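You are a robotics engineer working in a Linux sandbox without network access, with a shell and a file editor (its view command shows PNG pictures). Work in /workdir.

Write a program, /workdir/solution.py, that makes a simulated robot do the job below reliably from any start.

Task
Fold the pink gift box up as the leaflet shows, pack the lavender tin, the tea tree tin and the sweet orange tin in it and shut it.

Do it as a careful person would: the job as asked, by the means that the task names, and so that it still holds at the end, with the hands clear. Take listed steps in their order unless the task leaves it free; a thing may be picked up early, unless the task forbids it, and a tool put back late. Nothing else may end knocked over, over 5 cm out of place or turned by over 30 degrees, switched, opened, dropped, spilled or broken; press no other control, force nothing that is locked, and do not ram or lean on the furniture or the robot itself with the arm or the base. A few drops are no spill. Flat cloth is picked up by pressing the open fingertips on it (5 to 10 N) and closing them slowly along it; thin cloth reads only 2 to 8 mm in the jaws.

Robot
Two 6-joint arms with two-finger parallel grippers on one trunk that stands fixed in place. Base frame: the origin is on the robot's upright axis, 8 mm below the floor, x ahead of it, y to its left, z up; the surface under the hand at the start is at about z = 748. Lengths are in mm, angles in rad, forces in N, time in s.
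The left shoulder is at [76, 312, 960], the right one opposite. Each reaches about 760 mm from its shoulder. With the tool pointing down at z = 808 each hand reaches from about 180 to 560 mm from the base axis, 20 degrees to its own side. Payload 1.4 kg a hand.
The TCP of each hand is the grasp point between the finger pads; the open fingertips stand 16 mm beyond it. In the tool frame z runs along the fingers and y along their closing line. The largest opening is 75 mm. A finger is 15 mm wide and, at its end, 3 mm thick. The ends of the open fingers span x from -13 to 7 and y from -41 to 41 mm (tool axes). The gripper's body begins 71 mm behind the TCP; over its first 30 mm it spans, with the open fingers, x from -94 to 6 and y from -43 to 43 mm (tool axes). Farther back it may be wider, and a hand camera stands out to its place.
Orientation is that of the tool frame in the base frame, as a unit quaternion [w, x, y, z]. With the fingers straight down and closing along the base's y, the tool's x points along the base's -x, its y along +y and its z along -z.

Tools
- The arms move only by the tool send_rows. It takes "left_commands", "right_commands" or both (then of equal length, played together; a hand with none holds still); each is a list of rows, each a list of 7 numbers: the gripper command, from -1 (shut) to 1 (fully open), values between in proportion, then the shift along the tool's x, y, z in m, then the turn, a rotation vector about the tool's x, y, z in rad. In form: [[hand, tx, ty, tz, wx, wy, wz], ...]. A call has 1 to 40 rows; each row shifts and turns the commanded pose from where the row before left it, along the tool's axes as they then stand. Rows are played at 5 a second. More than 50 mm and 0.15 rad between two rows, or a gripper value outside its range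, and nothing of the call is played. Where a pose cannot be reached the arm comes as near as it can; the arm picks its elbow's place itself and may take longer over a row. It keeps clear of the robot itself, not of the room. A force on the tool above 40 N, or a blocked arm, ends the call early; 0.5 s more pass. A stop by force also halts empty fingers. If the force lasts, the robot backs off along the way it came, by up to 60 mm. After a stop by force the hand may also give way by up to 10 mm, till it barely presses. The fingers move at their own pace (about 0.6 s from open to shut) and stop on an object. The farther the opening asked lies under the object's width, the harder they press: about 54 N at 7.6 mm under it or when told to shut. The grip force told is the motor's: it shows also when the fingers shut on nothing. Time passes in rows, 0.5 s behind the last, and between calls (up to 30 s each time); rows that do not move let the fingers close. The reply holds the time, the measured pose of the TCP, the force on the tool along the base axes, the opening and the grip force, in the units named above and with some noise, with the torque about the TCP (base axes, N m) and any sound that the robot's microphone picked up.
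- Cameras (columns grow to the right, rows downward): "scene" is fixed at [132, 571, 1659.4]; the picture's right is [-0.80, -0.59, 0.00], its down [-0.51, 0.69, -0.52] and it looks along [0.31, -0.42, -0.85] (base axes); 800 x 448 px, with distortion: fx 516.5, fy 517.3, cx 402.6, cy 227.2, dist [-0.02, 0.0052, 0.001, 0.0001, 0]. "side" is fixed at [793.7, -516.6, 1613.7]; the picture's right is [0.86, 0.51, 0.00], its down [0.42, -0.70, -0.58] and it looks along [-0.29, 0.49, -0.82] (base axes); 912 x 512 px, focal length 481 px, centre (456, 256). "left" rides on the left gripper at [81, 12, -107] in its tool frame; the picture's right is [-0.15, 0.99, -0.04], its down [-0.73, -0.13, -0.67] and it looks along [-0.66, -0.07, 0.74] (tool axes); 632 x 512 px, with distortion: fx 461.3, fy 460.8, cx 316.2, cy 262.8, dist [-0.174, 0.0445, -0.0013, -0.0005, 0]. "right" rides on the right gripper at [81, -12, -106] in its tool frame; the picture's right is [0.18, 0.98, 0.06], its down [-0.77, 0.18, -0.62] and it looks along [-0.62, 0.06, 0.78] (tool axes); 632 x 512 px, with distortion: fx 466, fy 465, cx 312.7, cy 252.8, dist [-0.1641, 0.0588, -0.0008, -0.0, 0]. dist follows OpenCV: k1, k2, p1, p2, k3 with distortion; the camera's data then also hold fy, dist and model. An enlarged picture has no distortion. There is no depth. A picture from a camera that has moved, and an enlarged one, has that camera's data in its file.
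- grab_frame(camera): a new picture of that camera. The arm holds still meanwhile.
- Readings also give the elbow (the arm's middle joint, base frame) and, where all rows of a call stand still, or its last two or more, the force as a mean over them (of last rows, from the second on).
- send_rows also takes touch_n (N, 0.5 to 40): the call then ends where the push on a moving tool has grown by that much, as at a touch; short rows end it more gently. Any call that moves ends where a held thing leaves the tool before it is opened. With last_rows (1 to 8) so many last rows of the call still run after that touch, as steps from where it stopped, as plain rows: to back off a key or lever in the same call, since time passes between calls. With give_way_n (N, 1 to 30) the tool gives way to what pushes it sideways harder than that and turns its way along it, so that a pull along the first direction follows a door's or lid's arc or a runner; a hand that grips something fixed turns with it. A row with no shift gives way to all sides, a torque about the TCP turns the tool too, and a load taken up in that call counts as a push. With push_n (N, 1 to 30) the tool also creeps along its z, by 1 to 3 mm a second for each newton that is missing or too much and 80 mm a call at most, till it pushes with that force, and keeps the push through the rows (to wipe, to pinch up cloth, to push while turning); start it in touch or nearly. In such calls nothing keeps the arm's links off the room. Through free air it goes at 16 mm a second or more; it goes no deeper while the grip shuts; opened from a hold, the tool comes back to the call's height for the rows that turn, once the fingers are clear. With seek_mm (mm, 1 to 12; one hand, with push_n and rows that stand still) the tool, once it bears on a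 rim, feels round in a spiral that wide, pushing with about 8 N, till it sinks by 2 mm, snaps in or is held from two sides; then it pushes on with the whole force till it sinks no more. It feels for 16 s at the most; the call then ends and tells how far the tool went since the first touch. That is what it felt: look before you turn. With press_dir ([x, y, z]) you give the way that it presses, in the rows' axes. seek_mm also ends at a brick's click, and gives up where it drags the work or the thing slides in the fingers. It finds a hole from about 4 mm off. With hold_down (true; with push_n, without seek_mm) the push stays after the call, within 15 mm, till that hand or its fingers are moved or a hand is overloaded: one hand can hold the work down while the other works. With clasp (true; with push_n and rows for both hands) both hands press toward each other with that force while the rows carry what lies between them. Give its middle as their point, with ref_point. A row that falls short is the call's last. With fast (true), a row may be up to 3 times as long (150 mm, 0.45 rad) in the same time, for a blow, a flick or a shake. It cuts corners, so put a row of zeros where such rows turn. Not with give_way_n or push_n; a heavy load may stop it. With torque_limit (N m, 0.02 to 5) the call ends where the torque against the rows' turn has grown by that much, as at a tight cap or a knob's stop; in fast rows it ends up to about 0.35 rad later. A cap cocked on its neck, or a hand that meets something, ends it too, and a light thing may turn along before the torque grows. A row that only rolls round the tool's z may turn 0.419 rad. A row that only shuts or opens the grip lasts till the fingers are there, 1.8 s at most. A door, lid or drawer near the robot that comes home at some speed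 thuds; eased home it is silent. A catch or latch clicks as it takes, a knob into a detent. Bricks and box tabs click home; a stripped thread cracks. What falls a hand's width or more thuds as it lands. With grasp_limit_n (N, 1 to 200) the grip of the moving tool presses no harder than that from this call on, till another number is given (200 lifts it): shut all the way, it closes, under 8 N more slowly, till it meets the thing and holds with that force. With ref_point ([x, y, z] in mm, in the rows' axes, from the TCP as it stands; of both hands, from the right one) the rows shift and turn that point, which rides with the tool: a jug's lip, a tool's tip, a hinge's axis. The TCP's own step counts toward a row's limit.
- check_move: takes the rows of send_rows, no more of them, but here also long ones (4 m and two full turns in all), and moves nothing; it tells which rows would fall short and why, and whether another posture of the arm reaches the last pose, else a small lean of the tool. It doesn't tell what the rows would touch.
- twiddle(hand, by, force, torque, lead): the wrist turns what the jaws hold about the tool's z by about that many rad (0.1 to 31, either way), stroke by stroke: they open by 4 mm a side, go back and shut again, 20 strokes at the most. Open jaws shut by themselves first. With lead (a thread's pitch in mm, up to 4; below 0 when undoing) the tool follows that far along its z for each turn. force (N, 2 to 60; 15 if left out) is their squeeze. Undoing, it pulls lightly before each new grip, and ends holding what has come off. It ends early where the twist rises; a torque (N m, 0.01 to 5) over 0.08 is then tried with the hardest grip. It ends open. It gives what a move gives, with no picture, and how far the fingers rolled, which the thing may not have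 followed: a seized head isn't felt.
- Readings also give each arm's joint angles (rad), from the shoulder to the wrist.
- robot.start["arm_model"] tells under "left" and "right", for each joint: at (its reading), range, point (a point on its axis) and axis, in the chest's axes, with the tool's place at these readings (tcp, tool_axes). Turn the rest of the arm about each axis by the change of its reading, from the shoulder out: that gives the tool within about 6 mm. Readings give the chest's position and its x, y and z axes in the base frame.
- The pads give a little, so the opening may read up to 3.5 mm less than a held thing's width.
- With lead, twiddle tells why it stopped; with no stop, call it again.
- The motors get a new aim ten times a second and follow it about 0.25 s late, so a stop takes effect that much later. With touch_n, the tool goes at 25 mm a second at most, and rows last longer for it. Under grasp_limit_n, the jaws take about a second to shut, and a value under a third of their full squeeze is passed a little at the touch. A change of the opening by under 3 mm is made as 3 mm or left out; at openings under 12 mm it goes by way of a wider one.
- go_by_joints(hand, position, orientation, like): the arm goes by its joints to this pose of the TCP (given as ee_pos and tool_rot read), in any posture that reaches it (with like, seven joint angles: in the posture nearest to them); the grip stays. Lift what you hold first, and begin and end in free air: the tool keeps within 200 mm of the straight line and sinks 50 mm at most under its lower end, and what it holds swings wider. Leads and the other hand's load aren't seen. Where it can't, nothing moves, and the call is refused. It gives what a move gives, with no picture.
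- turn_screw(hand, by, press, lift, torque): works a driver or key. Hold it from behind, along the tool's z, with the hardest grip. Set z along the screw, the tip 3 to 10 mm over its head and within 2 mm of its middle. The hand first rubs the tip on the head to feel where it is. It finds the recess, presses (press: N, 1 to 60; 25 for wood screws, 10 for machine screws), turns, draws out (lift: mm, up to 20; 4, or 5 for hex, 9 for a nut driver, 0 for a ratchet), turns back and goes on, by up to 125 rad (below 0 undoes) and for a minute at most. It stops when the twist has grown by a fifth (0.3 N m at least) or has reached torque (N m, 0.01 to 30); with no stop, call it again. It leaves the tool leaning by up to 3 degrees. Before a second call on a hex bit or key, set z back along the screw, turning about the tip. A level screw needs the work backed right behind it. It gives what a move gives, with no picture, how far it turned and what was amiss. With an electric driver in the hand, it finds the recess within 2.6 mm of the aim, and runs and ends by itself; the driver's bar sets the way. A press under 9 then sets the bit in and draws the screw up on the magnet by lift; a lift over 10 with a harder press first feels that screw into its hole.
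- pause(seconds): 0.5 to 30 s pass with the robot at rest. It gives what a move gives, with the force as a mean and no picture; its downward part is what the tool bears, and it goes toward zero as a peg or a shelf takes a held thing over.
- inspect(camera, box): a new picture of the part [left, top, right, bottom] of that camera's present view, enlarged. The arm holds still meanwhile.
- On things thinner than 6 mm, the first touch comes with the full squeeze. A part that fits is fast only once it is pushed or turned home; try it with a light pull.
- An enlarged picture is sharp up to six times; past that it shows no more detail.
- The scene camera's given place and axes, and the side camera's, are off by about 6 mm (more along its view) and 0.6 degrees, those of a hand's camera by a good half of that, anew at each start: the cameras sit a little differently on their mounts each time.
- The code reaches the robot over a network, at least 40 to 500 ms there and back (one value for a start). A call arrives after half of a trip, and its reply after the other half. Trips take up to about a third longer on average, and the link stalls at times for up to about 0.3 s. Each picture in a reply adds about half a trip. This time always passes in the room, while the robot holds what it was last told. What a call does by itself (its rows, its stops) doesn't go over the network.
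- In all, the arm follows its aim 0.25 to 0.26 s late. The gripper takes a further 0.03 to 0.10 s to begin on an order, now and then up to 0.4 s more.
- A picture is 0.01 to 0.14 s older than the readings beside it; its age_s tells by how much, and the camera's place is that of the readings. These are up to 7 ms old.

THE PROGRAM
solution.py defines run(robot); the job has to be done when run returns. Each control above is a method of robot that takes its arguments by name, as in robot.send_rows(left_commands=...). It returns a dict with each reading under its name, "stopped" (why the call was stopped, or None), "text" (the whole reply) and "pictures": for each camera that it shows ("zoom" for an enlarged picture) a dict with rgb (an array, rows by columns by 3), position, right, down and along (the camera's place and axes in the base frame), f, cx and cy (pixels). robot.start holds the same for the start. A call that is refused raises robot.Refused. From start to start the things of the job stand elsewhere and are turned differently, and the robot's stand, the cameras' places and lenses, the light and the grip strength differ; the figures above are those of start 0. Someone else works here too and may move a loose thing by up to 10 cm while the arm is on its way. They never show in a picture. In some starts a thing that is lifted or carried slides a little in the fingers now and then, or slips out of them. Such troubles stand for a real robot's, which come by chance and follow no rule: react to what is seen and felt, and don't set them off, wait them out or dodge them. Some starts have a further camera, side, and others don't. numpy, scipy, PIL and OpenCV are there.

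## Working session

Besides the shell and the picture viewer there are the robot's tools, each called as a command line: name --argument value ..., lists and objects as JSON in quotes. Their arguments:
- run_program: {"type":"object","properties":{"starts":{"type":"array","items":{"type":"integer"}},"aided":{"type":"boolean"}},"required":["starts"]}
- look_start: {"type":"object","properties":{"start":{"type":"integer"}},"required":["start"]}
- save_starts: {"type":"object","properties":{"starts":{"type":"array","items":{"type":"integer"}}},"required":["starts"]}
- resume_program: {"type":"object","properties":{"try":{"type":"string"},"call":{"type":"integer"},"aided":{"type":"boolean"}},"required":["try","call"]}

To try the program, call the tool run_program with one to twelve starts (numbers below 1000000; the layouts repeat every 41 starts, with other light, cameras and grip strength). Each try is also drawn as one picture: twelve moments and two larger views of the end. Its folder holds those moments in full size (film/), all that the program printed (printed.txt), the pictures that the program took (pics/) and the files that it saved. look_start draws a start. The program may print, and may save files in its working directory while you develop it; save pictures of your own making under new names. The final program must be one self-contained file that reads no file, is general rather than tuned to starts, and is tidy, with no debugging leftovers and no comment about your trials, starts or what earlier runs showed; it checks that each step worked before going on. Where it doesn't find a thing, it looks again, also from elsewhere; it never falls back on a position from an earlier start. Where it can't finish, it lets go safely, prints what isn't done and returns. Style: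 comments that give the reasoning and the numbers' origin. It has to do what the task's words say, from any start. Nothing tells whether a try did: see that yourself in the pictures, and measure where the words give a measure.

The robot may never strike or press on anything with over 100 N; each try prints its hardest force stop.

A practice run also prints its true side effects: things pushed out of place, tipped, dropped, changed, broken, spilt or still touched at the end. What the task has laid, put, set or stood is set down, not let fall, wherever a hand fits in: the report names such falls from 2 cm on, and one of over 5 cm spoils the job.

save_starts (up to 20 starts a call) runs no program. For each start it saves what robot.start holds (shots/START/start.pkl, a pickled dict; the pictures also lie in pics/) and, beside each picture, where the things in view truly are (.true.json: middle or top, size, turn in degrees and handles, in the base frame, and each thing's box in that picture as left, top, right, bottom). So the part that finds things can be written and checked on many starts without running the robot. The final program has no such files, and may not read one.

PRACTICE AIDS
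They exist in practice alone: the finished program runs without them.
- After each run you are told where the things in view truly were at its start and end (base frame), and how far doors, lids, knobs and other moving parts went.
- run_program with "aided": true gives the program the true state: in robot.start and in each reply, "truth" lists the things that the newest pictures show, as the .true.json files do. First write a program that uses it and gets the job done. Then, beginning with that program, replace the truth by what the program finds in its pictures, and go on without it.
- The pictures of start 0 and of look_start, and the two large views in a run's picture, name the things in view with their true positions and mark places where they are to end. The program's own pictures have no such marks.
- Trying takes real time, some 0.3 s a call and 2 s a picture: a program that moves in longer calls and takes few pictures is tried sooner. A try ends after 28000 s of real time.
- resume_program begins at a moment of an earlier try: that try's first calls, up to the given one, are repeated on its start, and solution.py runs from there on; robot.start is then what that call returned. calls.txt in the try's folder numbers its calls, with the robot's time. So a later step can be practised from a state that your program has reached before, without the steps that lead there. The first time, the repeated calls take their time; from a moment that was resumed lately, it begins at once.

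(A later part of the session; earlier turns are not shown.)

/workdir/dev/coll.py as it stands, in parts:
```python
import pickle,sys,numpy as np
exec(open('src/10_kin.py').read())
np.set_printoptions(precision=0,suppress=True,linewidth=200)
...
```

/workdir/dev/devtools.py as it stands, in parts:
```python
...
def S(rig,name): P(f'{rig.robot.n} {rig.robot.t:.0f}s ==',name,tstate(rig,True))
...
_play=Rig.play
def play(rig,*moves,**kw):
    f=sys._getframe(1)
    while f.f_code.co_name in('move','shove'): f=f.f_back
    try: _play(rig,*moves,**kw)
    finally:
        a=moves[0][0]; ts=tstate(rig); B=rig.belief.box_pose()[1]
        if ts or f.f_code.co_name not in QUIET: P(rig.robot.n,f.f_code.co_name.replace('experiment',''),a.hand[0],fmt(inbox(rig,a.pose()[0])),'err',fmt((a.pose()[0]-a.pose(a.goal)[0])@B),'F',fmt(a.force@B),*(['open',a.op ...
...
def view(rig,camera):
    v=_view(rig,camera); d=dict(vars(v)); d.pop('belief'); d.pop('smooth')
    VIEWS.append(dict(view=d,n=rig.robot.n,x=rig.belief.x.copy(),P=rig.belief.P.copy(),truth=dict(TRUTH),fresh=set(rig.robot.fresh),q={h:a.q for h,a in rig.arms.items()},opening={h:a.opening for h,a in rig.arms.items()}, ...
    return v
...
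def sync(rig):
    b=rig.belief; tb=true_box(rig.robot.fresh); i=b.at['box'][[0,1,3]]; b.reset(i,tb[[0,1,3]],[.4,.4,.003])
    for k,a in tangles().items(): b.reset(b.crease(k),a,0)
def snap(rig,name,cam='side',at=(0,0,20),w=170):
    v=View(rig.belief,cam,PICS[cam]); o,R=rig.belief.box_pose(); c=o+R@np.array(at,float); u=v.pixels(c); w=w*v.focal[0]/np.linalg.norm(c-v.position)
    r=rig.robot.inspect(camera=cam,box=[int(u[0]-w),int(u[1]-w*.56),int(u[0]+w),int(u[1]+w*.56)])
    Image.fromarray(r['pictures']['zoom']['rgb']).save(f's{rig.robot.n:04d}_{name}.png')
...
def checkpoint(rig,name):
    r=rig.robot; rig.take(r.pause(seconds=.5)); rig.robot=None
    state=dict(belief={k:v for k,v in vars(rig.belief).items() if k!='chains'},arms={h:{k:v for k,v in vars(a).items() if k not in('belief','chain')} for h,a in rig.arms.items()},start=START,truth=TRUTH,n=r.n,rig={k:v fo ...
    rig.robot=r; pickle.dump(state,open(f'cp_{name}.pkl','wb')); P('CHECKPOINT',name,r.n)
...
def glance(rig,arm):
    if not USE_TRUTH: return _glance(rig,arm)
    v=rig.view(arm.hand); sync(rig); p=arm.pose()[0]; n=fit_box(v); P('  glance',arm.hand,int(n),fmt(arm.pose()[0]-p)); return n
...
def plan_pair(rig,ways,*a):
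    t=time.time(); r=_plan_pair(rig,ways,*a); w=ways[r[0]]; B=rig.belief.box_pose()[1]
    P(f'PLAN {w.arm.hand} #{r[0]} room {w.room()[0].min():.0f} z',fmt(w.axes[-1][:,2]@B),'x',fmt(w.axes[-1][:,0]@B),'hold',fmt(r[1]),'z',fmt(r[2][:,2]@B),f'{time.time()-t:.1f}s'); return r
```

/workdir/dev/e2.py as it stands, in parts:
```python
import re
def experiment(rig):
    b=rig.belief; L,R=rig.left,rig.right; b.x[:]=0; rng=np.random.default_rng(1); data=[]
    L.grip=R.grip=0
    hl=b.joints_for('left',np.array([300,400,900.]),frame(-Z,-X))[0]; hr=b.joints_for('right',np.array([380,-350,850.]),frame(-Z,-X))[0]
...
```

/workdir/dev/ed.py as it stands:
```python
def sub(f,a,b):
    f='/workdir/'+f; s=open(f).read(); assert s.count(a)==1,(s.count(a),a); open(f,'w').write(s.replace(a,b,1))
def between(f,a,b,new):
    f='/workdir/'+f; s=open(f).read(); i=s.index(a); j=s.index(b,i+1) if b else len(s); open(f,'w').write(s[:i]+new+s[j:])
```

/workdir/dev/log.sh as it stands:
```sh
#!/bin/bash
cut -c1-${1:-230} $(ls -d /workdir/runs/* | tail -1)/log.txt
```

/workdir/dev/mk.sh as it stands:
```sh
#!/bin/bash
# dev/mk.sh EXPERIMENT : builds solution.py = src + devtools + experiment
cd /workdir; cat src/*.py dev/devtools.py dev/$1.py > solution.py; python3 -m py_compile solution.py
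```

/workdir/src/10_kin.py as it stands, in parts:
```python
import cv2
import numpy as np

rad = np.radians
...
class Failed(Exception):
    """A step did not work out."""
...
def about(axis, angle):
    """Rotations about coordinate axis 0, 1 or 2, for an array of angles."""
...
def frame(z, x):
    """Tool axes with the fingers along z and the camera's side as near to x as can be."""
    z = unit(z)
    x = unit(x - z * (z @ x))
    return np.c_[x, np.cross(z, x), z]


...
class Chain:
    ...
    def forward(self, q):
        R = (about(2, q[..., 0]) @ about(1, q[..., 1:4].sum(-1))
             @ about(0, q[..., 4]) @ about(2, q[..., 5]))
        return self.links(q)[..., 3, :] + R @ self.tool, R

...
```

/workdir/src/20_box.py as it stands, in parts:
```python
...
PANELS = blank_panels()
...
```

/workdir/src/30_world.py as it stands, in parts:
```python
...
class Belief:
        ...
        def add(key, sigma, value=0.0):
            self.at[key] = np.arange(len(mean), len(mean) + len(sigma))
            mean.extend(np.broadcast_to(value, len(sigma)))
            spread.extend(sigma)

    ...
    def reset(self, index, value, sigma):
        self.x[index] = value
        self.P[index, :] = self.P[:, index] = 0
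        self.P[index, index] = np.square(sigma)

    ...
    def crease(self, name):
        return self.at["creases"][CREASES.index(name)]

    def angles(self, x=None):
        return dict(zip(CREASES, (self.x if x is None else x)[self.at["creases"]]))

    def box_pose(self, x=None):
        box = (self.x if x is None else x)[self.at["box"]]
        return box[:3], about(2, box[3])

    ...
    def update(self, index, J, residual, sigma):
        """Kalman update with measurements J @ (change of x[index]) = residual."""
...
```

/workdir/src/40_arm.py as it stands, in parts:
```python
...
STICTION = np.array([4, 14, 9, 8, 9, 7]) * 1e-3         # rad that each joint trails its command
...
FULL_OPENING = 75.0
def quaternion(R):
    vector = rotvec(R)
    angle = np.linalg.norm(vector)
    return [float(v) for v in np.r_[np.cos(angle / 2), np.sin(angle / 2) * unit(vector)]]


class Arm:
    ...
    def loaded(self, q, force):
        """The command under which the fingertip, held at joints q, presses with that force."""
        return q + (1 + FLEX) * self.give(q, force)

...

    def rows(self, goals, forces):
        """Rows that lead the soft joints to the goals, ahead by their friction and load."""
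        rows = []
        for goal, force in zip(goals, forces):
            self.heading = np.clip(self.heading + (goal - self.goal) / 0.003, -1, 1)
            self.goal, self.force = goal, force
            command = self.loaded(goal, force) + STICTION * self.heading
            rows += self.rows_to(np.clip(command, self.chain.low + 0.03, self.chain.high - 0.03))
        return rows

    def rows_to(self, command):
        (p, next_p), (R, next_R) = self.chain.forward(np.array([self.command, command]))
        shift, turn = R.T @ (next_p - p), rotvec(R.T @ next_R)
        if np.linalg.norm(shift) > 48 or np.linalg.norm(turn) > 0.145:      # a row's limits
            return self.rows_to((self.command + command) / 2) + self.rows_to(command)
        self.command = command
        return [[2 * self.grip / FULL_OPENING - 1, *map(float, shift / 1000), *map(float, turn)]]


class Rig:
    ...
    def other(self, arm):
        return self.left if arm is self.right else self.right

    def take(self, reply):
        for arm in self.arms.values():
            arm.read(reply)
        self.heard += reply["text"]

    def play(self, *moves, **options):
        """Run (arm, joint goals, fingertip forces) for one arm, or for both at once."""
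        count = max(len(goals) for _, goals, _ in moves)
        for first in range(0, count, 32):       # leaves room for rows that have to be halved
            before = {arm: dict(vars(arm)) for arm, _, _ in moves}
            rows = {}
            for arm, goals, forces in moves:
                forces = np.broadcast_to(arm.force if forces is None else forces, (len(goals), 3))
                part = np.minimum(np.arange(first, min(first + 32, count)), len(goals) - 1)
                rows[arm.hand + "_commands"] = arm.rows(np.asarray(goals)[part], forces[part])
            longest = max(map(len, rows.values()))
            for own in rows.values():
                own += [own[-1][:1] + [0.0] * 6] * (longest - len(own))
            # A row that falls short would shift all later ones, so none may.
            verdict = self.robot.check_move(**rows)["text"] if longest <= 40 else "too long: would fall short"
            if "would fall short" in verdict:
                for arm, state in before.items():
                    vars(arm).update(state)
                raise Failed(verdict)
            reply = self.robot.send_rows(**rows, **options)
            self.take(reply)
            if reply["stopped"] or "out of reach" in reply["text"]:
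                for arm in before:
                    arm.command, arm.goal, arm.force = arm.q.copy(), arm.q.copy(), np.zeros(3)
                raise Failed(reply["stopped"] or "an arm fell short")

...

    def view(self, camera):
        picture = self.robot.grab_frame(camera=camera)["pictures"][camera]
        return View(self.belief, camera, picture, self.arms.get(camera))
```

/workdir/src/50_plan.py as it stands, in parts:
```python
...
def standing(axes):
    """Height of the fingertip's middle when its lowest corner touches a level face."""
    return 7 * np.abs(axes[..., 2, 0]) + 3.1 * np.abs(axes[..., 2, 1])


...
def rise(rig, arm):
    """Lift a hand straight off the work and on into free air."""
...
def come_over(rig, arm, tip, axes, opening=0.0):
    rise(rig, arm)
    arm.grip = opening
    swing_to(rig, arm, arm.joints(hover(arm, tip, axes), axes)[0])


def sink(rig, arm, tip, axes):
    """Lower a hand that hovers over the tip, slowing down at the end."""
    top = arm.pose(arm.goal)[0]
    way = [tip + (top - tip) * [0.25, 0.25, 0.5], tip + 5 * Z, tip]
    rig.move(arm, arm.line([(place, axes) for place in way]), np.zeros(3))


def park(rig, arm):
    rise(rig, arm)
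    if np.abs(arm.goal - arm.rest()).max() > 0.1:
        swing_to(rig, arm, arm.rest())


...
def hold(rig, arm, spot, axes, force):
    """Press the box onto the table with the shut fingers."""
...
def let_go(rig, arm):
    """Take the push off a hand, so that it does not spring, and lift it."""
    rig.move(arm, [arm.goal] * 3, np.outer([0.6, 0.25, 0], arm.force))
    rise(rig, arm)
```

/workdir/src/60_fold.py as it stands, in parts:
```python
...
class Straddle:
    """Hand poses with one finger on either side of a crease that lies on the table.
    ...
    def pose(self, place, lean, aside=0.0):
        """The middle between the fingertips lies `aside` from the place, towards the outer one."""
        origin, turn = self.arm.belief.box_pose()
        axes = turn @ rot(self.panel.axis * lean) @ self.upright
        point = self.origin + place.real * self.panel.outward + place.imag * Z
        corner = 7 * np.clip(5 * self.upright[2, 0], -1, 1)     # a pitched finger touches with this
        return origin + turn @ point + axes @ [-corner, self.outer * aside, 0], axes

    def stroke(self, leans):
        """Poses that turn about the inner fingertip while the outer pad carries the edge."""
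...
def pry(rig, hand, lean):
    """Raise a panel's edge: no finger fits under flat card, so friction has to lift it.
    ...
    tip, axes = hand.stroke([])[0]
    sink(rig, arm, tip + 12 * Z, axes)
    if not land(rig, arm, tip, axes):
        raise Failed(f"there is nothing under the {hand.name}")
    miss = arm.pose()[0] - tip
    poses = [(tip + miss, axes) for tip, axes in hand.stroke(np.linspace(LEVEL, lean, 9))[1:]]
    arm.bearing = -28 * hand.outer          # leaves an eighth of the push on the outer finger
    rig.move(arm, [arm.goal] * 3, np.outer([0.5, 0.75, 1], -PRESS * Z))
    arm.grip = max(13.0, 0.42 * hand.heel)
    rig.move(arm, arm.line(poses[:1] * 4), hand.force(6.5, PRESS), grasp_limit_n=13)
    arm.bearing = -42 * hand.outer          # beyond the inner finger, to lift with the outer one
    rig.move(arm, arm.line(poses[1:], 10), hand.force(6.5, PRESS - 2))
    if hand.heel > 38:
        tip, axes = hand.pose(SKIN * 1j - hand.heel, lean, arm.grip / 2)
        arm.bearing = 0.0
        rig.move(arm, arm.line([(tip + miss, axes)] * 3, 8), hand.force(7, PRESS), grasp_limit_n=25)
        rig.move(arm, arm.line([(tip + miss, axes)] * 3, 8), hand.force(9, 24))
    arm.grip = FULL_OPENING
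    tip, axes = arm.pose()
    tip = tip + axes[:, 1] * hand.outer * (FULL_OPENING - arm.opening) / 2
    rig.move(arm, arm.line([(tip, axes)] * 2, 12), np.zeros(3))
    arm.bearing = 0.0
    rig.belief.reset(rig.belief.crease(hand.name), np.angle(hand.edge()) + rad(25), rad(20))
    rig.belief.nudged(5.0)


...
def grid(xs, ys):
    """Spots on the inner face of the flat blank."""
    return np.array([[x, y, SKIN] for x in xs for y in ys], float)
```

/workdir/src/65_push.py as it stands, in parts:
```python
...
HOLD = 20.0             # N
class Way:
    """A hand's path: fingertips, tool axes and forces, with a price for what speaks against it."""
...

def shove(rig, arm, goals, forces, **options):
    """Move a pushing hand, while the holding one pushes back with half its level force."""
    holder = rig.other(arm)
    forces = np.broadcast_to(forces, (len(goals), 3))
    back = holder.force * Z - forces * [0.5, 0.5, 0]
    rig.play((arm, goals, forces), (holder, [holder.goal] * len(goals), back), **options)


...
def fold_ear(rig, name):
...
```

resume_program --try "033_start3" --call 31 --aided true

```text
start 3: the program ran to its end; ended at 105 s after 55 calls; force stops 0; side effects: gift box left side is still touched; picture: runs/041_start3/film.png
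truly, at the start (base frame, mm): pink gift box middle [377.0, -166.0, 751.0], turned 171.0 degrees; lavender tin middle [368.0, 188.0, 763.0], turned 4.0 degrees; pink gift box inside top [376.0, -168.0, 752.0], turned 171.0 degrees; tea tree tin middle [371.0, 263.0, 763.0], turned -170.0 degrees; sweet orange tin middle [359.0, 119.0, 763.0], turned 153.0 degrees; tin tray middle [370.0, 193.0, 755.0], turned -16.0 degrees; pink gift box right side middle [258.0, -147.0, 751.0], turned to 0.0 degrees (shut 90.0, open 0.0); pink gift box right front ear middle [272.0, -61.0, 751.0], turned to -0.0 degrees (shut 90.0, open 0.0); pink gift box front wall middle [390.0, -81.0, 751.0], turned to -0.0 degrees (shut 90.0, open 0.0); pink gift box wall top middle [395.0, -54.0, 751.0], turned to -0.0 degrees (shut 90.0, open 0.0); pink gift box inner wall middle [399.0, -28.0, 751.0], turned to -0.0 degrees (shut 90.0, open 0.0); pink gift box right back ear middle [244.0, -231.0, 751.0], turned to 0.0 degrees (shut 90.0, open 0.0); pink gift box back wall middle [363.0, -251.0, 751.0], turned to -0.0 degrees (shut 90.0, open 0.0); pink gift box left side middle [496.0, -185.0, 751.0], turned to 0.0 degrees (shut 90.0, open 0.0); pink gift box left front ear middle [510.0, -99.0, 751.0], turned to -0.0 degrees (shut 90.0, open 0.0); pink gift box right lid wing middle [241.0, -315.0, 751.0], turned to 0.0 degrees (shut 90.0, open 0.0)
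truly, at the end (base frame, mm): pink gift box middle [365.0, -164.0, 751.0], turned 171.0 degrees; lavender tin middle [368.0, 188.0, 763.0], turned 4.0 degrees; pink gift box inside top [365.0, -166.0, 752.0], turned 171.0 degrees; tea tree tin middle [371.0, 263.0, 763.0], turned -170.0 degrees; sweet orange tin middle [359.0, 119.0, 763.0], turned 153.0 degrees; pink gift box left side middle [447.0, -177.0, 771.0], turned to 124.8 degrees (shut 90.0, open 0.0); pink gift box left front ear middle [464.0, -91.0, 773.0], turned to -8.8 degrees (shut 90.0, open 0.0); pink gift box front wall middle [379.0, -79.0, 751.0], turned to 0.1 degrees (shut 90.0, open 0.0); pink gift box left back ear middle [438.0, -261.0, 773.0], turned to -8.7 degrees (shut 90.0, open 0.0); pink gift box wall top middle [383.0, -52.0, 751.0], turned to -0.0 degrees (shut 90.0, open 0.0); pink gift box back wall middle [352.0, -249.0, 751.0], turned to 0.0 degrees (shut 90.0, open 0.0); pink gift box inner wall middle [387.0, -26.0, 751.0], turned to -0.0 degrees (shut 90.0, open 0.0); pink gift box right side middle [246.0, -146.0, 751.0], turned to 0.0 degrees (shut 90.0, open 0.0); pink gift box left lid wing middle [448.0, -348.0, 751.0], turned to 0.0 degrees (shut 90.0, open 0.0); pink gift box lid middle [340.0, -328.0, 751.0], turned to -0.0 degrees (shut 90.0, open 0.0); pink gift box right front ear middle [260.0, -59.0, 751.0], turned to 0.1 degrees (shut 90.0, open 0.0)
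truly, parts that move: pink gift box right side turns from 90 (shut) to 0 (open) degrees: 0 at the start, 0 to 0 on the way, 0 at the end; pink gift box right front ear turns from 90 (shut) to 0 (open) degrees: -0 at the start, -0 to 0.1 on the way, 0.1 at the end; pink gift box front wall turns from 90 (shut) to 0 (open) degrees: -0 at the start, -0 to 0.1 on the way, 0.1 at the end; pink gift box wall top turns from 90 (shut) to 0 (open) degrees: -0 at the start, -0 to -0 on the way, -0 at the end; pink gift box inner wall turns from 90 (shut) to 0 (open) degrees: -0 at the start, -0 to -0 on the way, -0 at the end; pink gift box right back ear turns from 90 (shut) to 0 (open) degrees: 0 at the start, 0 to 0 on the way, 0 at the end; pink gift box back wall turns from 90 (shut) to 0 (open) degrees: -0 at the start, -0 to -0 on the way, 0 at the end; pink gift box left side turns from 90 (shut) to 0 (open) degrees: 0 at the start, 0 to 144.9 on the way, 124.8 at the end
```

```bash
cd /workdir && dev/log.sh 170 | grep -v glance
```

```text
33 swing_to r -112,-19,114 err 0.8,1.1,0.7 F 0.0,0.0,0.0 box=[377, -166, 751],171,t0
34 56s == side- box=[377, -166, 751],171,t0
42 pry r -111,-19,1.4 err 1.8,0.6,0.4 F 0.0,0.0,-24 
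44 pry r -110,-20,1.9 err -0.5,-0.1,0.8 F 6.5,0.0,-24 open 69.9 10.8 box=[378, -166, 751],171,t0
46 pry r -100,-22,22 err -0.9,-2.4,-0.1 F 6.5,0.0,-22 open 51.7 0.1 box=[372, -166, 751],171,t0 s-=28
48 pry r -109,-24,31 err -0.4,-2.1,1.4 F 0.0,0.0,0.0 box=[370, -165, 751],171,t0 s-=24
53 74s == side- box=[370, -165, 751],171,t0 s-=24
61 pry r -109,-19,2.2 err -0.5,1.3,1.9 F 0.0,0.0,-24 
63 pry r -107,-19,2.0 err -1.5,0.5,1.6 F 6.5,-0.0,-24 open 68.8 12.6 box=[372, -165, 751],171,t0
65 pry r -81,-20,10 err 9.3,-0.5,-7.9 F 6.5,-0.0,-22 open 17.5 0.3 s-=135
67 pry r -103,-22,27 err 1.2,-1.6,-1.1 F 0.0,0.0,0.0 box=[371, -165, 751],171,t0 s-=66 fe-=-1 be-=-1
72 92s == side- box=[371, -165, 751],171,t0 s-=66 fe-=-1 be-=-1
80 pry r -88,-20,1.9 err -0.1,-0.3,1.8 F 0.0,0.0,-24 
82 pry r -80,-20,1.5 err 3.7,0.1,1.3 F 6.5,-0.0,-24 open 55.1 0.1 box=[372, -165, 751],171,t0 s-=76
84 pry r -66,-21,12 err -2.5,-1.4,-0.5 F 6.5,-0.0,-22 open 21.7 8.7 box=[371, -165, 751],171,t0 s-=145 fe-=-21 be-=-21
   !! 86 ['stopped in row 1 (right hand): the held thing left the tool; the commanded pose is now the measured one']
86 pry r -72,-21,18 err -0.5,0.9,0.0 F 0.0,0.0,0.0 open 19.4 0.9 box=[365, -164, 751],171,t0 s-=124 fe-=-9 be-=-9
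last):
  File "solution.py", line 1260, in run
    try: experiment(rig)
         ~~~~~~~~~~^^^^^
  File "solution.py", line 1298, in experiment
    if k<4: pry(rig,h,rad(40))
            ~~~^^^^^^^^^^^^^^^
  File "solution.py", line 1019, in pry
    rig.move(arm, arm.line([(tip + miss, axes)] * 3, 8), hand.force(7, PRESS), grasp_limit_n=25)
    ~~~~~~~~^^^^^^^^^^^^^^^^^^^^^^^^^^^^^^^^^^^^^^^^^^^^^^^^^^^^^^^^^^^^^^^^^^^^^^^^^^^^^^^^^^^^
  File "solution.py", line 710, in move
    self.play((arm, goals, forces), **options)
    ~~~~~~~~~^^^^^^^^^^^^^^^^^^^^^^^^^^^^^^^^^
  File "solution.py", line 1220, in play
    try: _play(rig,*moves,**kw)
         ~~~~~^^^^^^^^^^^^^^^^^
  File "solution.py", line 700, in play
    raise Failed(reply["stopped"] or "an arm fell short")
<run_path>.Failed: stopped in row 1 (right hand): the held thing left the tool; the commanded pose is now the measured one

86 105s == end box=[365, -164, 751],171,t0 s-=124 fe-=-9 be-=-9
```

```bash
cd /workdir && python3 - <<'E'
import sys; sys.path.insert(0,'dev')
from ed import *
between('src/60_fold.py',"    if hand.heel > 38:\n","    arm.grip = FULL_OPENING\n    tip, axes = arm.pose()","")
between('src/40_arm.py',"    def rows(self, goals, forces):","    def rows_to(self",'''    def rows(self, goal, force, grip):
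        """Rows that lead the soft joints to the goal, ahead by their friction and load."""
        self.heading = np.clip(self.heading + (goal - self.goal) / 0.003, -1, 1)
        self.goal, self.force, self.grip = goal, force, float(grip)
        command = self.loaded(goal, force) + STICTION * self.heading
        return self.rows_to(np.clip(command, self.chain.low + 0.03, self.chain.high - 0.03))

    def steps(self, goals, forces=None, grips=None):
        """(joint goal, fingertip force, opening) for each row; the last two stay if not given."""
        return list(zip(goals, np.broadcast_to(self.force if forces is None else forces, (len(goals), 3)),
                        np.broadcast_to(self.grip if grips is None else grips, len(goals))))

    def relax(self):
        self.command, self.goal, self.force = self.q.copy(), self.q.copy(), np.zeros(3)

''')
between('src/40_arm.py',"    def play(self, *moves","    def view(self",'''    def play(self, steps, **options):
        """Run the steps of one arm, or equally many of both at once."""
        done, count = 0, min(map(len, steps.values()))
        while done < count:
            before = {arm: dict(vars(arm)) for arm in steps}
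            rows, reached = {arm.hand + "_commands": [] for arm in steps}, []
            while done < count and len(reached) < 33:   # a step may take several of the 40 rows
                parts = [arm.rows(*steps[arm][done]) for arm in steps]
                done += 1
                reached += [done] * max(map(len, parts))
                for own, part in zip(rows.values(), parts):
                    own += part + [part[-1][:1] + [0.0] * 6] * (len(reached) - len(own) - len(part))
            # A row that falls short would shift all later ones, so none may.
            verdict = self.robot.check_move(**rows)["text"]
            if "would fall short" in verdict:
                for arm, state in before.items():
                    vars(arm).update(state)
                raise Failed(verdict)
            reply = self.robot.send_rows(**rows, **options)
            self.take(reply)
            if reply["stopped"] or "out of reach" in reply["text"]:
                for arm in steps:
                    arm.relax()
                # Card that comes off one finger in the course of a fold ends a call too.
                slip = re.search(r"stopped in row (\\d+).*left the tool", reply["text"])
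                if not slip:
                    raise Failed(reply["stopped"] or "an arm fell short")
                done = reached[min(int(slip[1]), len(reached)) - 1]

    def anchor(self, arm):
        """Rows are relative, so tell the robot outright which pose they are to count from."""
        p, R = arm.chain.forward(arm.q)
        arm.relax()
        self.take(self.robot.go_by_joints(hand=arm.hand, position=[float(v) for v in p],
                                          orientation=quaternion(R)))

    def move(self, arm, goals, forces=None, grips=None, **options):
        self.play({arm: arm.steps(goals, forces, grips)}, **options)

''')
sub('src/10_kin.py',"import cv2\n","import re\n\nimport cv2\n")
sub('src/65_push.py',"def shove(rig, arm, goals, forces, **options):","def shove(rig, arm, goals, forces, grips=None, **options):")
sub('src/65_push.py',"    rig.play((arm, goals, forces), (holder, [holder.goal] * len(goals), back), **options)","    rig.play({arm: arm.steps(goals, forces, grips), holder: holder.steps([holder.goal] * len(goals), back)},\n             **options)")
sub('dev/devtools.py',"def play(rig,*moves,**kw):","def play(rig,moves,**kw):")
sub('dev/devtools.py',"try: _play(rig,*moves,**kw)","try: _play(rig,moves,**kw)")
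sub('dev/devtools.py',"a=moves[0][0];","a=list(moves)[0];")
E
cat > dev/e15.py <<'E'
RESUME='/workdir/runs/033_start3/cp_cal.pkl'
def experiment(rig):
    b=rig.belief; arm=rig.right
    QUIET.add('land')
    for name,along,roll in(('side-',-20,1),('side+',0,-1)):
        h=Straddle(arm,name,along,roll)
        for k in range(5):
            come_over(rig,arm,*h.stroke([])[0],75); glance(rig,arm); S(rig,name)
            if k<4: pry(rig,h,rad(40))
    checkpoint(rig,'sides')
    for name in('front ear+','front ear-','back ear+','back ear-'):
        fold_ear(rig,name); S(rig,name); sync(rig)
    park(rig,rig.left); park(rig,arm); snap(rig,'end'); checkpoint(rig,'ears')
E
dev/mk.sh e15
```

```text
(no output)
```

resume_program --try "033_start3" --call 31 --aided true

```text
start 3: the program ran to its end; ended at 137 s after 89 calls; force stops 0; side effects: gift box is still touched; picture: runs/042_start3/film.png
truly, at the start (base frame, mm): pink gift box middle [377.0, -166.0, 751.0], turned 171.0 degrees; lavender tin middle [368.0, 188.0, 763.0], turned 4.0 degrees; pink gift box inside top [376.0, -168.0, 752.0], turned 171.0 degrees; tea tree tin middle [371.0, 263.0, 763.0], turned -170.0 degrees; sweet orange tin middle [359.0, 119.0, 763.0], turned 153.0 degrees; tin tray middle [370.0, 193.0, 755.0], turned -16.0 degrees; pink gift box right side middle [258.0, -147.0, 751.0], turned to 0.0 degrees (shut 90.0, open 0.0); pink gift box right front ear middle [272.0, -61.0, 751.0], turned to -0.0 degrees (shut 90.0, open 0.0); pink gift box front wall middle [390.0, -81.0, 751.0], turned to -0.0 degrees (shut 90.0, open 0.0); pink gift box wall top middle [395.0, -54.0, 751.0], turned to -0.0 degrees (shut 90.0, open 0.0); pink gift box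 inner wall middle [399.0, -28.0, 751.0], turned to -0.0 degrees (shut 90.0, open 0.0); pink gift box right back ear middle [244.0, -231.0, 751.0], turned to 0.0 degrees (shut 90.0, open 0.0); pink gift box back wall middle [363.0, -251.0, 751.0], turned to -0.0 degrees (shut 90.0, open 0.0); pink gift box left side middle [496.0, -185.0, 751.0], turned to 0.0 degrees (shut 90.0, open 0.0); pink gift box left front ear middle [510.0, -99.0, 751.0], turned to -0.0 degrees (shut 90.0, open 0.0); pink gift box right lid wing middle [241.0, -315.0, 751.0], turned to 0.0 degrees (shut 90.0, open 0.0)
truly, at the end (base frame, mm): pink gift box middle [364.0, -164.0, 751.0], turned 171.0 degrees; lavender tin middle [368.0, 188.0, 763.0], turned 4.0 degrees; pink gift box inside top [364.0, -166.0, 752.0], turned 171.0 degrees; tea tree tin middle [371.0, 263.0, 763.0], turned -170.0 degrees; sweet orange tin middle [359.0, 119.0, 763.0], turned 153.0 degrees; pink gift box right side middle [245.0, -146.0, 751.0], turned to 0.2 degrees (shut 90.0, open 0.0); pink gift box right back ear middle [232.0, -230.0, 751.0], turned to 0.0 degrees (shut 90.0, open 0.0); pink gift box right front ear middle [258.0, -59.0, 751.0], turned to 0.1 degrees (shut 90.0, open 0.0); pink gift box back wall middle [351.0, -249.0, 751.0], turned to 0.0 degrees (shut 90.0, open 0.0); pink gift box front wall middle [377.0, -79.0, 751.0], turned to 0.1 degrees (shut 90.0, open 0.0); pink gift box wall top middle [381.0, -52.0, 751.0], turned to 0.0 degrees (shut 90.0, open 0.0); pink gift box right lid wing middle [230.0, -314.0, 751.0], turned to 0.0 degrees (shut 90.0, open 0.0); pink gift box inner wall middle [385.0, -25.0, 751.0], turned to -0.0 degrees (shut 90.0, open 0.0); pink gift box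 lid middle [339.0, -328.0, 751.0], turned to -0.0 degrees (shut 90.0, open 0.0); pink gift box left side middle [463.0, -179.0, 775.0], turned to 81.2 degrees (shut 90.0, open 0.0); pink gift box left back ear middle [454.0, -264.0, 774.0], turned to -8.4 degrees (shut 90.0, open 0.0)
truly, parts that move: pink gift box right side turns from 90 (shut) to 0 (open) degrees: 0 at the start, 0 to 0.2 on the way, 0.2 at the end; pink gift box right front ear turns from 90 (shut) to 0 (open) degrees: -0 at the start, -0 to 0.1 on the way, 0.1 at the end; pink gift box front wall turns from 90 (shut) to 0 (open) degrees: -0 at the start, -0 to 0.1 on the way, 0.1 at the end; pink gift box wall top turns from 90 (shut) to 0 (open) degrees: -0 at the start, -0 to -0 on the way, 0 at the end; pink gift box inner wall turns from 90 (shut) to 0 (open) degrees: -0 at the start, -0 to -0 on the way, -0 at the end; pink gift box right back ear turns from 90 (shut) to 0 (open) degrees: 0 at the start, 0 to 0 on the way, 0 at the end; pink gift box back wall turns from 90 (shut) to 0 (open) degrees: -0 at the start, -0 to -0 on the way, 0 at the end; pink gift box left side turns from 90 (shut) to 0 (open) degrees: 0 at the start, 0 to 147.1 on the way, 81.2 at the end
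```

```bash
cd /workdir && dev/log.sh 170 | grep -v "glance\|,-24 "
```

```text
33 swing_to r -112,-18,114 err 0.6,1.7,0.2 F 0.0,0.0,0.0 box=[377, -166, 751],171,t0
34 56s == side- box=[377, -166, 751],171,t0
46 pry r -99,-23,22 err -0.6,-2.5,-0.2 F 6.5,-0.0,-22 open 50.9 0.0 box=[371, -166, 751],171,t0 s-=26
48 pry r -108,-25,31 err -0.1,-2.1,1.8 F 0.0,0.0,0.0 box=[367, -165, 751],171,t0 s-=23
53 74s == side- box=[367, -165, 751],171,t0 s-=23
65 pry r -82,-21,12 err 8.8,-1.1,-6.8 F 6.5,0.0,-22 open 22.0 0.2 s-=124
67 pry r -102,-21,27 err 0.9,-0.2,-1.1 F 0.0,0.0,0.0 box=[367, -164, 751],171,t0 s-=64
72 92s == side- box=[367, -164, 751],171,t0 s-=64
84 pry r -66,-19,12 err -3.0,-0.7,-1.0 F 6.5,0.0,-22 open 21.7 8.0 s-=145 fe-=-23 be-=-23
86 pry r -84,-20,29 err 1.5,-1.3,-0.5 F 0.0,0.0,0.0 box=[365, -164, 751],171,t0 s-=77 fe-=-6 be-=-6
91 110s == side- box=[365, -164, 751],171,t0 s-=77 fe-=-6 be-=-6
103 pry r -63,-20,10 err -0.2,-0.4,-2.7 F 6.5,0.0,-22 open 22.0 6.7 s-=146 fe-=-27 be-=-27
105 pry r -83,-20,28 err 0.4,0.3,1.0 F 0.0,0.0,0.0 box=[364, -164, 751],171,t0 s-=81 fe-=-8 be-=-8
110 129s == side- box=[364, -164, 751],171,t0 s-=81 fe-=-8 be-=-8
113 131s == side+ box=[364, -164, 751],171,t0 s-=81 fe-=-8 be-=-8
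120 pry r 114,1.3,-0.5 err -0.3,-0.1,0.0 F 0.0,0.0,-5.0 
~^^^^^
  File "solution.py", line 1304, in experiment
    if k<4: pry(rig,h,rad(40))
            ~~~^^^^^^^^^^^^^^^
  File "solution.py", line 1021, in pry
    rig.move(arm, [arm.goal] * 3, np.outer([0.5, 0.75, 1], -PRESS * Z))
    ~~~~~~~~^^^^^^^^^^^^^^^^^^^^^^^^^^^^^^^^^^^^^^^^^^^^^^^^^^^^^^^^^^^
  File "solution.py", line 720, in move
    self.play({arm: arm.steps(goals, forces, grips)}, **options)
    ~~~~~~~~~^^^^^^^^^^^^^^^^^^^^^^^^^^^^^^^^^^^^^^^^^^^^^^^^^^^
  File "solution.py", line 1226, in play
    try: _play(rig,moves,**kw)
         ~~~~~^^^^^^^^^^^^^^^^
  File "solution.py", line 700, in play
    raise Failed(verdict)
<run_path>.Failed: right hand would fall short: row 3 (row 3: the arm would meet the robot's body; short by 11.0 mm and 0.035 rad; no clear posture reaches the last pose 

120 136s == end box=[364, -164, 751],171,t0 s-=81 fe-=-8 be-=-8
```

```bash
cd /workdir && python3 - <<'E'
import sys; sys.path.insert(0,'dev')
from ed import *
sub('src/60_fold.py',"arm.grip = max(13.0, 0.42 * hand.heel)","arm.grip = 14.0")
E
cat > dev/e15.py <<'E'
RESUME='/workdir/runs/033_start3/cp_cal.pkl'
def experiment(rig):
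    b=rig.belief; arm=rig.right
    QUIET.add('land')
    for name,along,roll in(('side+',0,-1),('side-',-20,1)):
        h=Straddle(arm,name,along,roll)
        for k in range(5):
            come_over(rig,arm,*h.stroke([])[0],75); glance(rig,arm); S(rig,name)
            if b.angles()[name]>rad(84) or k==4: break
            pry(rig,h,rad(40))
    checkpoint(rig,'sides')
    for name in('front ear+','front ear-','back ear+','back ear-'):
        fold_ear(rig,name); S(rig,name); sync(rig)
    park(rig,rig.left); park(rig,arm); snap(rig,'end'); checkpoint(rig,'ears')
E
dev/mk.sh e15
```

```text
(no output)
```

resume_program --try "033_start3" --call 31 --aided true

```text
start 3: the program ran to its end; ended at 356 s after 269 calls; force stops 0; side effects: none; picture: runs/043_start3/film.png
truly, at the start (base frame, mm): pink gift box middle [377.0, -166.0, 751.0], turned 171.0 degrees; lavender tin middle [368.0, 188.0, 763.0], turned 4.0 degrees; pink gift box inside top [376.0, -168.0, 752.0], turned 171.0 degrees; tea tree tin middle [371.0, 263.0, 763.0], turned -170.0 degrees; sweet orange tin middle [359.0, 119.0, 763.0], turned 153.0 degrees; tin tray middle [370.0, 193.0, 755.0], turned -16.0 degrees; pink gift box right side middle [258.0, -147.0, 751.0], turned to 0.0 degrees (shut 90.0, open 0.0); pink gift box right front ear middle [272.0, -61.0, 751.0], turned to -0.0 degrees (shut 90.0, open 0.0); pink gift box front wall middle [390.0, -81.0, 751.0], turned to -0.0 degrees (shut 90.0, open 0.0); pink gift box wall top middle [395.0, -54.0, 751.0], turned to -0.0 degrees (shut 90.0, open 0.0); pink gift box inner wall middle [399.0, -28.0, 751.0], turned to -0.0 degrees (shut 90.0, open 0.0); pink gift box right back ear middle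 [244.0, -231.0, 751.0], turned to 0.0 degrees (shut 90.0, open 0.0); pink gift box back wall middle [363.0, -251.0, 751.0], turned to -0.0 degrees (shut 90.0, open 0.0); pink gift box left side middle [496.0, -185.0, 751.0], turned to 0.0 degrees (shut 90.0, open 0.0); pink gift box left front ear middle [510.0, -99.0, 751.0], turned to -0.0 degrees (shut 90.0, open 0.0); pink gift box right lid wing middle [241.0, -315.0, 751.0], turned to 0.0 degrees (shut 90.0, open 0.0)
truly, at the end (base frame, mm): pink gift box middle [369.0, -165.0, 751.0], turned 171.0 degrees; lavender tin middle [368.0, 188.0, 763.0], turned 4.0 degrees; pink gift box inside top [369.0, -166.0, 753.0], turned 171.0 degrees; tea tree tin middle [371.0, 263.0, 763.0], turned -170.0 degrees; sweet orange tin middle [359.0, 119.0, 763.0], turned 153.0 degrees; pink gift box lid flap middle [333.0, -404.0, 751.0], turned to 0.0 degrees (shut 90.0, open 0.0); pink gift box lid middle [344.0, -329.0, 751.0], turned to 1.0 degrees (shut 90.0, open 0.0); pink gift box right lid wing middle [236.0, -316.0, 751.0], turned to 0.0 degrees (shut 90.0, open 0.0); pink gift box right back ear middle [259.0, -234.0, 776.0], turned to 2.1 degrees (shut 90.0, open 0.0); pink gift box back wall middle [356.0, -250.0, 751.0], turned to -1.3 degrees (shut 90.0, open 0.0); pink gift box left lid wing middle [452.0, -348.0, 751.0], turned to 0.0 degrees (shut 90.0, open 0.0); pink gift box left back ear middle [452.0, -263.0, 776.0], turned to 7.6 degrees (shut 90.0, open 0.0); tin tray middle [370.0, 193.0, 755.0], turned -16.0 degrees; pink gift box right side middle [271.0, -150.0, 775.0], turned to 82.8 degrees (shut 90.0, open 0.0); pink gift box left side middle [468.0, -180.0, 775.0], turned to 80.9 degrees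 (shut 90.0, open 0.0); pink gift box right front ear middle [284.0, -64.0, 775.0], turned to 1.1 degrees (shut 90.0, open 0.0)
truly, parts that move: pink gift box right side turns from 90 (shut) to 0 (open) degrees: 0 at the start, 0 to 148.4 on the way, 82.8 at the end; pink gift box right front ear turns from 90 (shut) to 0 (open) degrees: -0 at the start, -31 to 1.5 on the way, 1.1 at the end; pink gift box front wall turns from 90 (shut) to 0 (open) degrees: -0 at the start, -0.3 to 0.4 on the way, 0.4 at the end; pink gift box wall top turns from 90 (shut) to 0 (open) degrees: -0 at the start, -0.2 to 0.2 on the way, 0.2 at the end; pink gift box inner wall turns from 90 (shut) to 0 (open) degrees: -0 at the start, -0 to 0.3 on the way, 0.3 at the end; pink gift box right back ear turns from 90 (shut) to 0 (open) degrees: 0 at the start, -31 to 2.1 on the way, 2.1 at the end; pink gift box back wall turns from 90 (shut) to 0 (open) degrees: -0 at the start, -1.6 to 0.1 on the way, -1.3 at the end; pink gift box left side turns from 90 (shut) to 0 (open) degrees: 0 at the start, 0 to 147 on the way, 80.9 at the end
```

```bash
cd /workdir && dev/log.sh 170 | grep -v "glance\|,-24 "
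```

```text
33 swing_to r 111,2.0,112 err -1.4,2.0,-1.4 F 0.0,0.0,0.0 box=[377, -166, 751],171,t0
34 56s == side+ box=[377, -166, 751],171,t0
46 pry r 106,4.8,23 err 7.1,2.9,2.1 F -6.5,0.0,-22 open 51.7 7.5 box=[380, -167, 751],171,t0 s+=53
48 pry r 119,4.6,32 err 4.0,-0.0,1.4 F 0.0,0.0,0.0 box=[382, -167, 751],171,t0 s+=26
53 75s == side+ box=[382, -167, 751],171,t0 s+=26
65 pry r 82,3.3,11 err -7.9,2.6,-5.8 F -6.5,-0.0,-22 open 14.8 7.1 s+=139 fe+=-4 be+=-4
67 pry r 106,5.5,28 err 0.6,1.9,-1.6 F 0.0,0.0,0.0 box=[380, -167, 751],171,t0 s+=69 fe+=-1 be+=-1
72 94s == side+ box=[380, -167, 751],171,t0 s+=69 fe+=-1 be+=-1
76 land r 89,0.3,-0.7 err 1.0,0.3,-0.8 F 0.0,0.0,-2.5 box=[381, -167, 751],171,t0
84 pry r 70,2.8,13 err 5.1,2.8,1.3 F -6.5,-0.0,-22 open 21.7 8.0 s+=145 fe+=-21 be+=-21
86 pry r 92,1.3,30 err 2.2,-1.2,-1.1 F 0.0,0.0,0.0 s+=78 fe+=-5 be+=-5
91 113s == side+ box=[379, -167, 751],171,t0 s+=78 fe+=-5 be+=-5
103 pry r 67,4.4,13 err 3.9,2.4,1.0 F -6.5,-0.0,-22 open 20.1 8.6 s+=148 fe+=-30 be+=-30
105 pry r 93,5.4,29 err 4.8,1.2,-1.5 F 0.0,0.0,0.0 box=[377, -167, 751],171,t0 s+=83 fe+=-11 be+=-11
110 132s == side+ box=[377, -167, 751],171,t0 s+=83 fe+=-11 be+=-11
113 135s == side- box=[377, -167, 751],171,t0 s+=83 fe+=-11 be+=-11
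125 pry r -102,-23,22 err -3.5,-0.7,0.4 F 6.5,-0.0,-22 open 50.9 0.1 box=[373, -167, 751],172,t0 s+=82 s-=37
127 pry r -112,-23,31 err -0.8,-0.5,1.2 F 0.0,0.0,0.0 box=[371, -167, 751],172,t0 s-=23
132 153s == side- box=[371, -167, 751],172,t0 s+=82 s-=23 fe+=-11 be+=-11
144 pry r -84,-21,12 err 7.0,-1.3,-6.7 F 6.5,-0.0,-22 open 21.3 0.0 s-=124
146 pry r -104,-21,28 err 0.9,-0.3,0.1 F 0.0,0.0,0.0 box=[371, -166, 751],171,t0 s-=62
151 171s == side- box=[371, -166, 751],171,t0 s+=82 s-=62 fe+=-11 be+=-11
163 pry r -69,-22,12 err -3.8,-0.9,-1.3 F 6.5,-0.0,-22 open 20.5 8.4 s-=144 fe-=-19 be-=-19
165 pry r -89,-23,29 err 0.7,-1.3,-0.9 F 0.0,0.0,0.0 box=[370, -165, 751],171,t0 s-=76 fe-=-5 be-=-5
170 189s == side- box=[370, -165, 751],171,t0 s+=82 s-=76 fe+=-11 fe-=-5 be+=-11 be-=-5
182 pry r -65,-22,11 err -2.1,-1.4,-2.0 F 6.5,0.0,-22 open 20.5 9.1 s-=147 fe-=-26 be-=-26
184 pry r -86,-23,28 err 0.5,-1.0,-0.1 F 0.0,0.0,0.0 box=[369, -164, 751],171,t0 s-=81 fe-=-8 be-=-8
189 208s == side- box=[369, -164, 751],171,t0 s+=82 s-=81 fe+=-11 fe-=-8 be+=-11 be-=-8
CHECKPOINT sides 190
PLAN right #319 room 31 z 0.1,-0.3,-1.0 x -0.6,0.7,-0.3 hold -25,-140,1.4 z 0.1,0.3,-0.9 0.5s
203 hold l -27,-142,3.1 err -1.8,-0.1,1.1 F 0.0,0.0,-20 
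210 follow r 81,-73,28 err 7.8,10,-5.7 F 0.0,0.0,0.0 box=[369, -165, 751],172,t0 s+=130 fe+=0
212 rise r 73,-83,112 err -0.5,0.6,-1.8 F 0.0,0.0,0.0 s+=83 fe+=2
214 let_go l -25,-142,1.9 err 0.6,-0.2,-0.1 F 0.0,0.0,0.0 
216 245s == front ear+ box=[369, -165, 751],172,t0 s+=83 s-=81 fe+=2 fe-=-8 be+=-11 be-=-8
PLAN right #289 room 79 z -0.1,-0.2,-1.0 x 0.8,0.6,-0.2 hold 0.0,-140,1.4 z -0.3,0.1,-1.0 0.4s
229 hold l -0.4,-144,0.7 err 0.7,-0.6,-0.8 F 0.0,0.0,-20 
236 follow r -86,-76,35 err -12,5.8,0.4 F 0.0,0.0,0.0 s-=118 fe-=2
238 rise r -76,-78,110 err -2.6,4.0,-3.6 F 0.0,0.0,0.0 s-=81
240 let_go l -0.9,-144,1.1 err 0.5,-1.2,-0.4 F 0.0,0.0,0.0 
242 280s == front ear- box=[369, -165, 751],172,t0 s+=83 s-=81 fe+=2 fe-=2 be+=-11 be-=-8
PLAN right #320 room 27 z 0.1,-0.3,-1.0 x -0.1,0.9,-0.3 hold 25,-85,1.4 z 0.1,0.3,-0.9 0.4s
255 hold l 24,-84,3.5 err -0.5,1.5,1.0 F 0.0,0.0,-20 
262 follow r 82,75,34 err 8.8,-6.4,0.3 F 0.0,0.0,0.0 s+=119 fe+=1 be+=2
264 rise r 75,79,113 err 1.4,-2.5,-0.6 F 0.0,0.0,0.0 s+=83
266 let_go l 26,-85,3.2 err 0.7,0.1,0.7 F 0.0,0.0,0.0 
268 312s == back ear+ box=[369, -165, 751],172,t0 s+=83 s-=81 fe+=1 fe-=2 be+=2 be-=-8
PLAN right #288 room 78 z -0.1,-0.2,-1.0 x 0.4,0.9,-0.2 hold 25,-85,1.4 z -0.0,0.2,-1.0 0.4s
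281 hold l 23,-88,2.0 err -0.8,-1.0,-0.0 F 0.0,0.0,-20 
288 follow r -85,75,38 err -11,-7.4,3.8 F 0.0,0.0,0.0 box=[369, -165, 751],171,t0 back=-2 lid=1 s-=110 be-=8
290 rise r -74,79,110 err 0.8,-3.3,-4.1 F 0.0,0.0,0.0 back=-1 s-=81
292 let_go l 24,-87,1.7 err 0.4,-0.5,-0.3 F 0.0,0.0,0.0 
294 345s == back ear- box=[369, -165, 751],171,t0 back=-1 lid=1 s+=83 s-=81 fe+=1 fe-=2 be+=2 be-=8
CHECKPOINT ears 300
300 356s == end box=[369, -165, 751],171,t0 back=-1 lid=1 s+=83 s-=81 fe+=1 fe-=2 be+=2 be-=8
```

```bash
cd /workdir
python3 - <<'E'
import sys; sys.path.insert(0,'dev')
from ed import *
between('src/65_push.py',"# The shut fingers' four long edges",None,'''def ear_way(belief, name, arm, axes, angles, loads):
    """The way on which the shut fingers, with these axes in the box's frame, push an ear round.

    The folded side is softer than the ear's fresh crease. So the fingers reach down nearly to
    the floor, flat along the side: it can then lean no farther than they taper.
    """
    panel, (origin, turn) = PANELS[name], belief.box_pose()
    side = PANELS[panel.parent]
    corners = np.array([[x, y, 0] for x in (7, -7) for y in (3.1, -3.1)]) @ axes.T
    ribs = np.array([[x, y, -1] for x in (0, -0.68) for y in (0.2, -0.2)]) @ axes.T
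    tops = corners + 32 * ribs / np.maximum(ribs[:, 2:], 0.1)       # level with the ear's top edge
    lead = [(part @ -panel.outward).max() for part in (corners, tops)]
    radial = np.outer(np.cos(angles), panel.outward) - np.outer(np.sin(angles), side.outward)
    normal = -np.outer(np.sin(angles), panel.outward) - np.outer(np.cos(angles), side.outward)
    tips = side.pivot + panel.pivot + 41 * radial + np.mean(lead) * panel.outward + (10 + standing(axes)) * Z
    price = 2 * max(np.abs(tops[:, 0]).max() - 10, 0) + 0.5 * max(abs(lead[1] - lead[0]) - 10, 0)
    return Way(arm, [(origin + turn @ tip, turn @ axes) for tip in tips],
               normal @ turn.T * np.c_[loads] * panel.moment / 41, price)


def fold_ear(rig, name):
    belief = rig.belief
    choices = [(arm, about(1, rad(lean)) @ about(2, rad(twist)) @ about(0, rad(pitch)) @ frame(-Z, roll * Y))
               for arm in rig.arms.values() for roll in (1, -1) for pitch in range(-45, 46, 15)
               for twist in (-12, 0, 12) for lean in (-8, 0, 8)]
    coarse = rad([-40, 20, 80, 130, 180])
    ways = [ear_way(belief, name, *choice, coarse, [0, 1, 1, 1, 2]) for choice in choices]
    card = np.concatenate([belief.card()] + [belief.card([name], {name: angle}) for angle in coarse])
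    spots = grid((-25, 0, 25), (-140, -85, -30, 30, 85, 140))
    number, spot, axes = plan_pair(rig, ways, spots, 0.03 * np.abs(spots[:, 1] - PANELS[name].pivot[1]), card)
    arm = ways[number].arm
    park(rig, arm)
    hold(rig, rig.other(arm), spot, axes, HOLD)
    come_over(rig, arm, ways[number].tips[0], ways[number].axes[0])
    glance(rig, arm)
    angles = np.r_[np.linspace(belief.angles()[name] - rad(32), rad(178), 18), rad([178, 160, 140, 120, 100, 75])]
    loads = np.r_[0, 0, 0.2, 0.5, np.ones(13), 1.5, 2, 0.7, 0.4, 0.2, 0, 0]
    way = ear_way(belief, name, *choices[number], angles, loads)
    sink(rig, arm, way.tips[0], way.axes[0])
    follow(rig, way)
    belief.reset(belief.crease(name), rad(92), rad(12))
    rise(rig, arm)
    let_go(rig, rig.other(arm))
''')
E
cat >> dev/devtools.py <<'E'
SPLIT=0
_follow=follow
def follow(rig,way,**kw):
    if not SPLIT: return _follow(rig,way,**kw)
    import copy
    for i in range(0,len(way.tips),SPLIT):
        w=copy.copy(way); w.tips,w.axes,w.forces=(a[i:i+SPLIT] for a in(way.tips,way.axes,way.forces))
        if np.ndim(way.opening): w.opening=way.opening[i:i+SPLIT]
        _follow(rig,w,**kw)
E
grep -n "pause" runs/043_start3/calls.txt; head -3 runs/043_start3/calls.txt | cut -c1-200
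cat > dev/e16.py <<'E'
RESUME='/workdir/runs/043_start3/cp_sides.pkl'
def experiment(rig):
    global SPLIT
    b=rig.belief; arm=rig.right
    QUIET.add('land'); SPLIT=3
    for name in('front ear+','front ear-','back ear+','back ear-'):
        fold_ear(rig,name); S(rig,name); sync(rig); SPLIT=19
    park(rig,rig.left); park(rig,arm); snap(rig,'end'); checkpoint(rig,'ears')
E
dev/mk.sh e16
```

```text
31:31 50.8 s pause
190:190 208.7 s pause
300:300 355.5 s pause
1 0.8 s go_by_joints
2 1.6 s go_by_joints
3 1.7 s check_move
```

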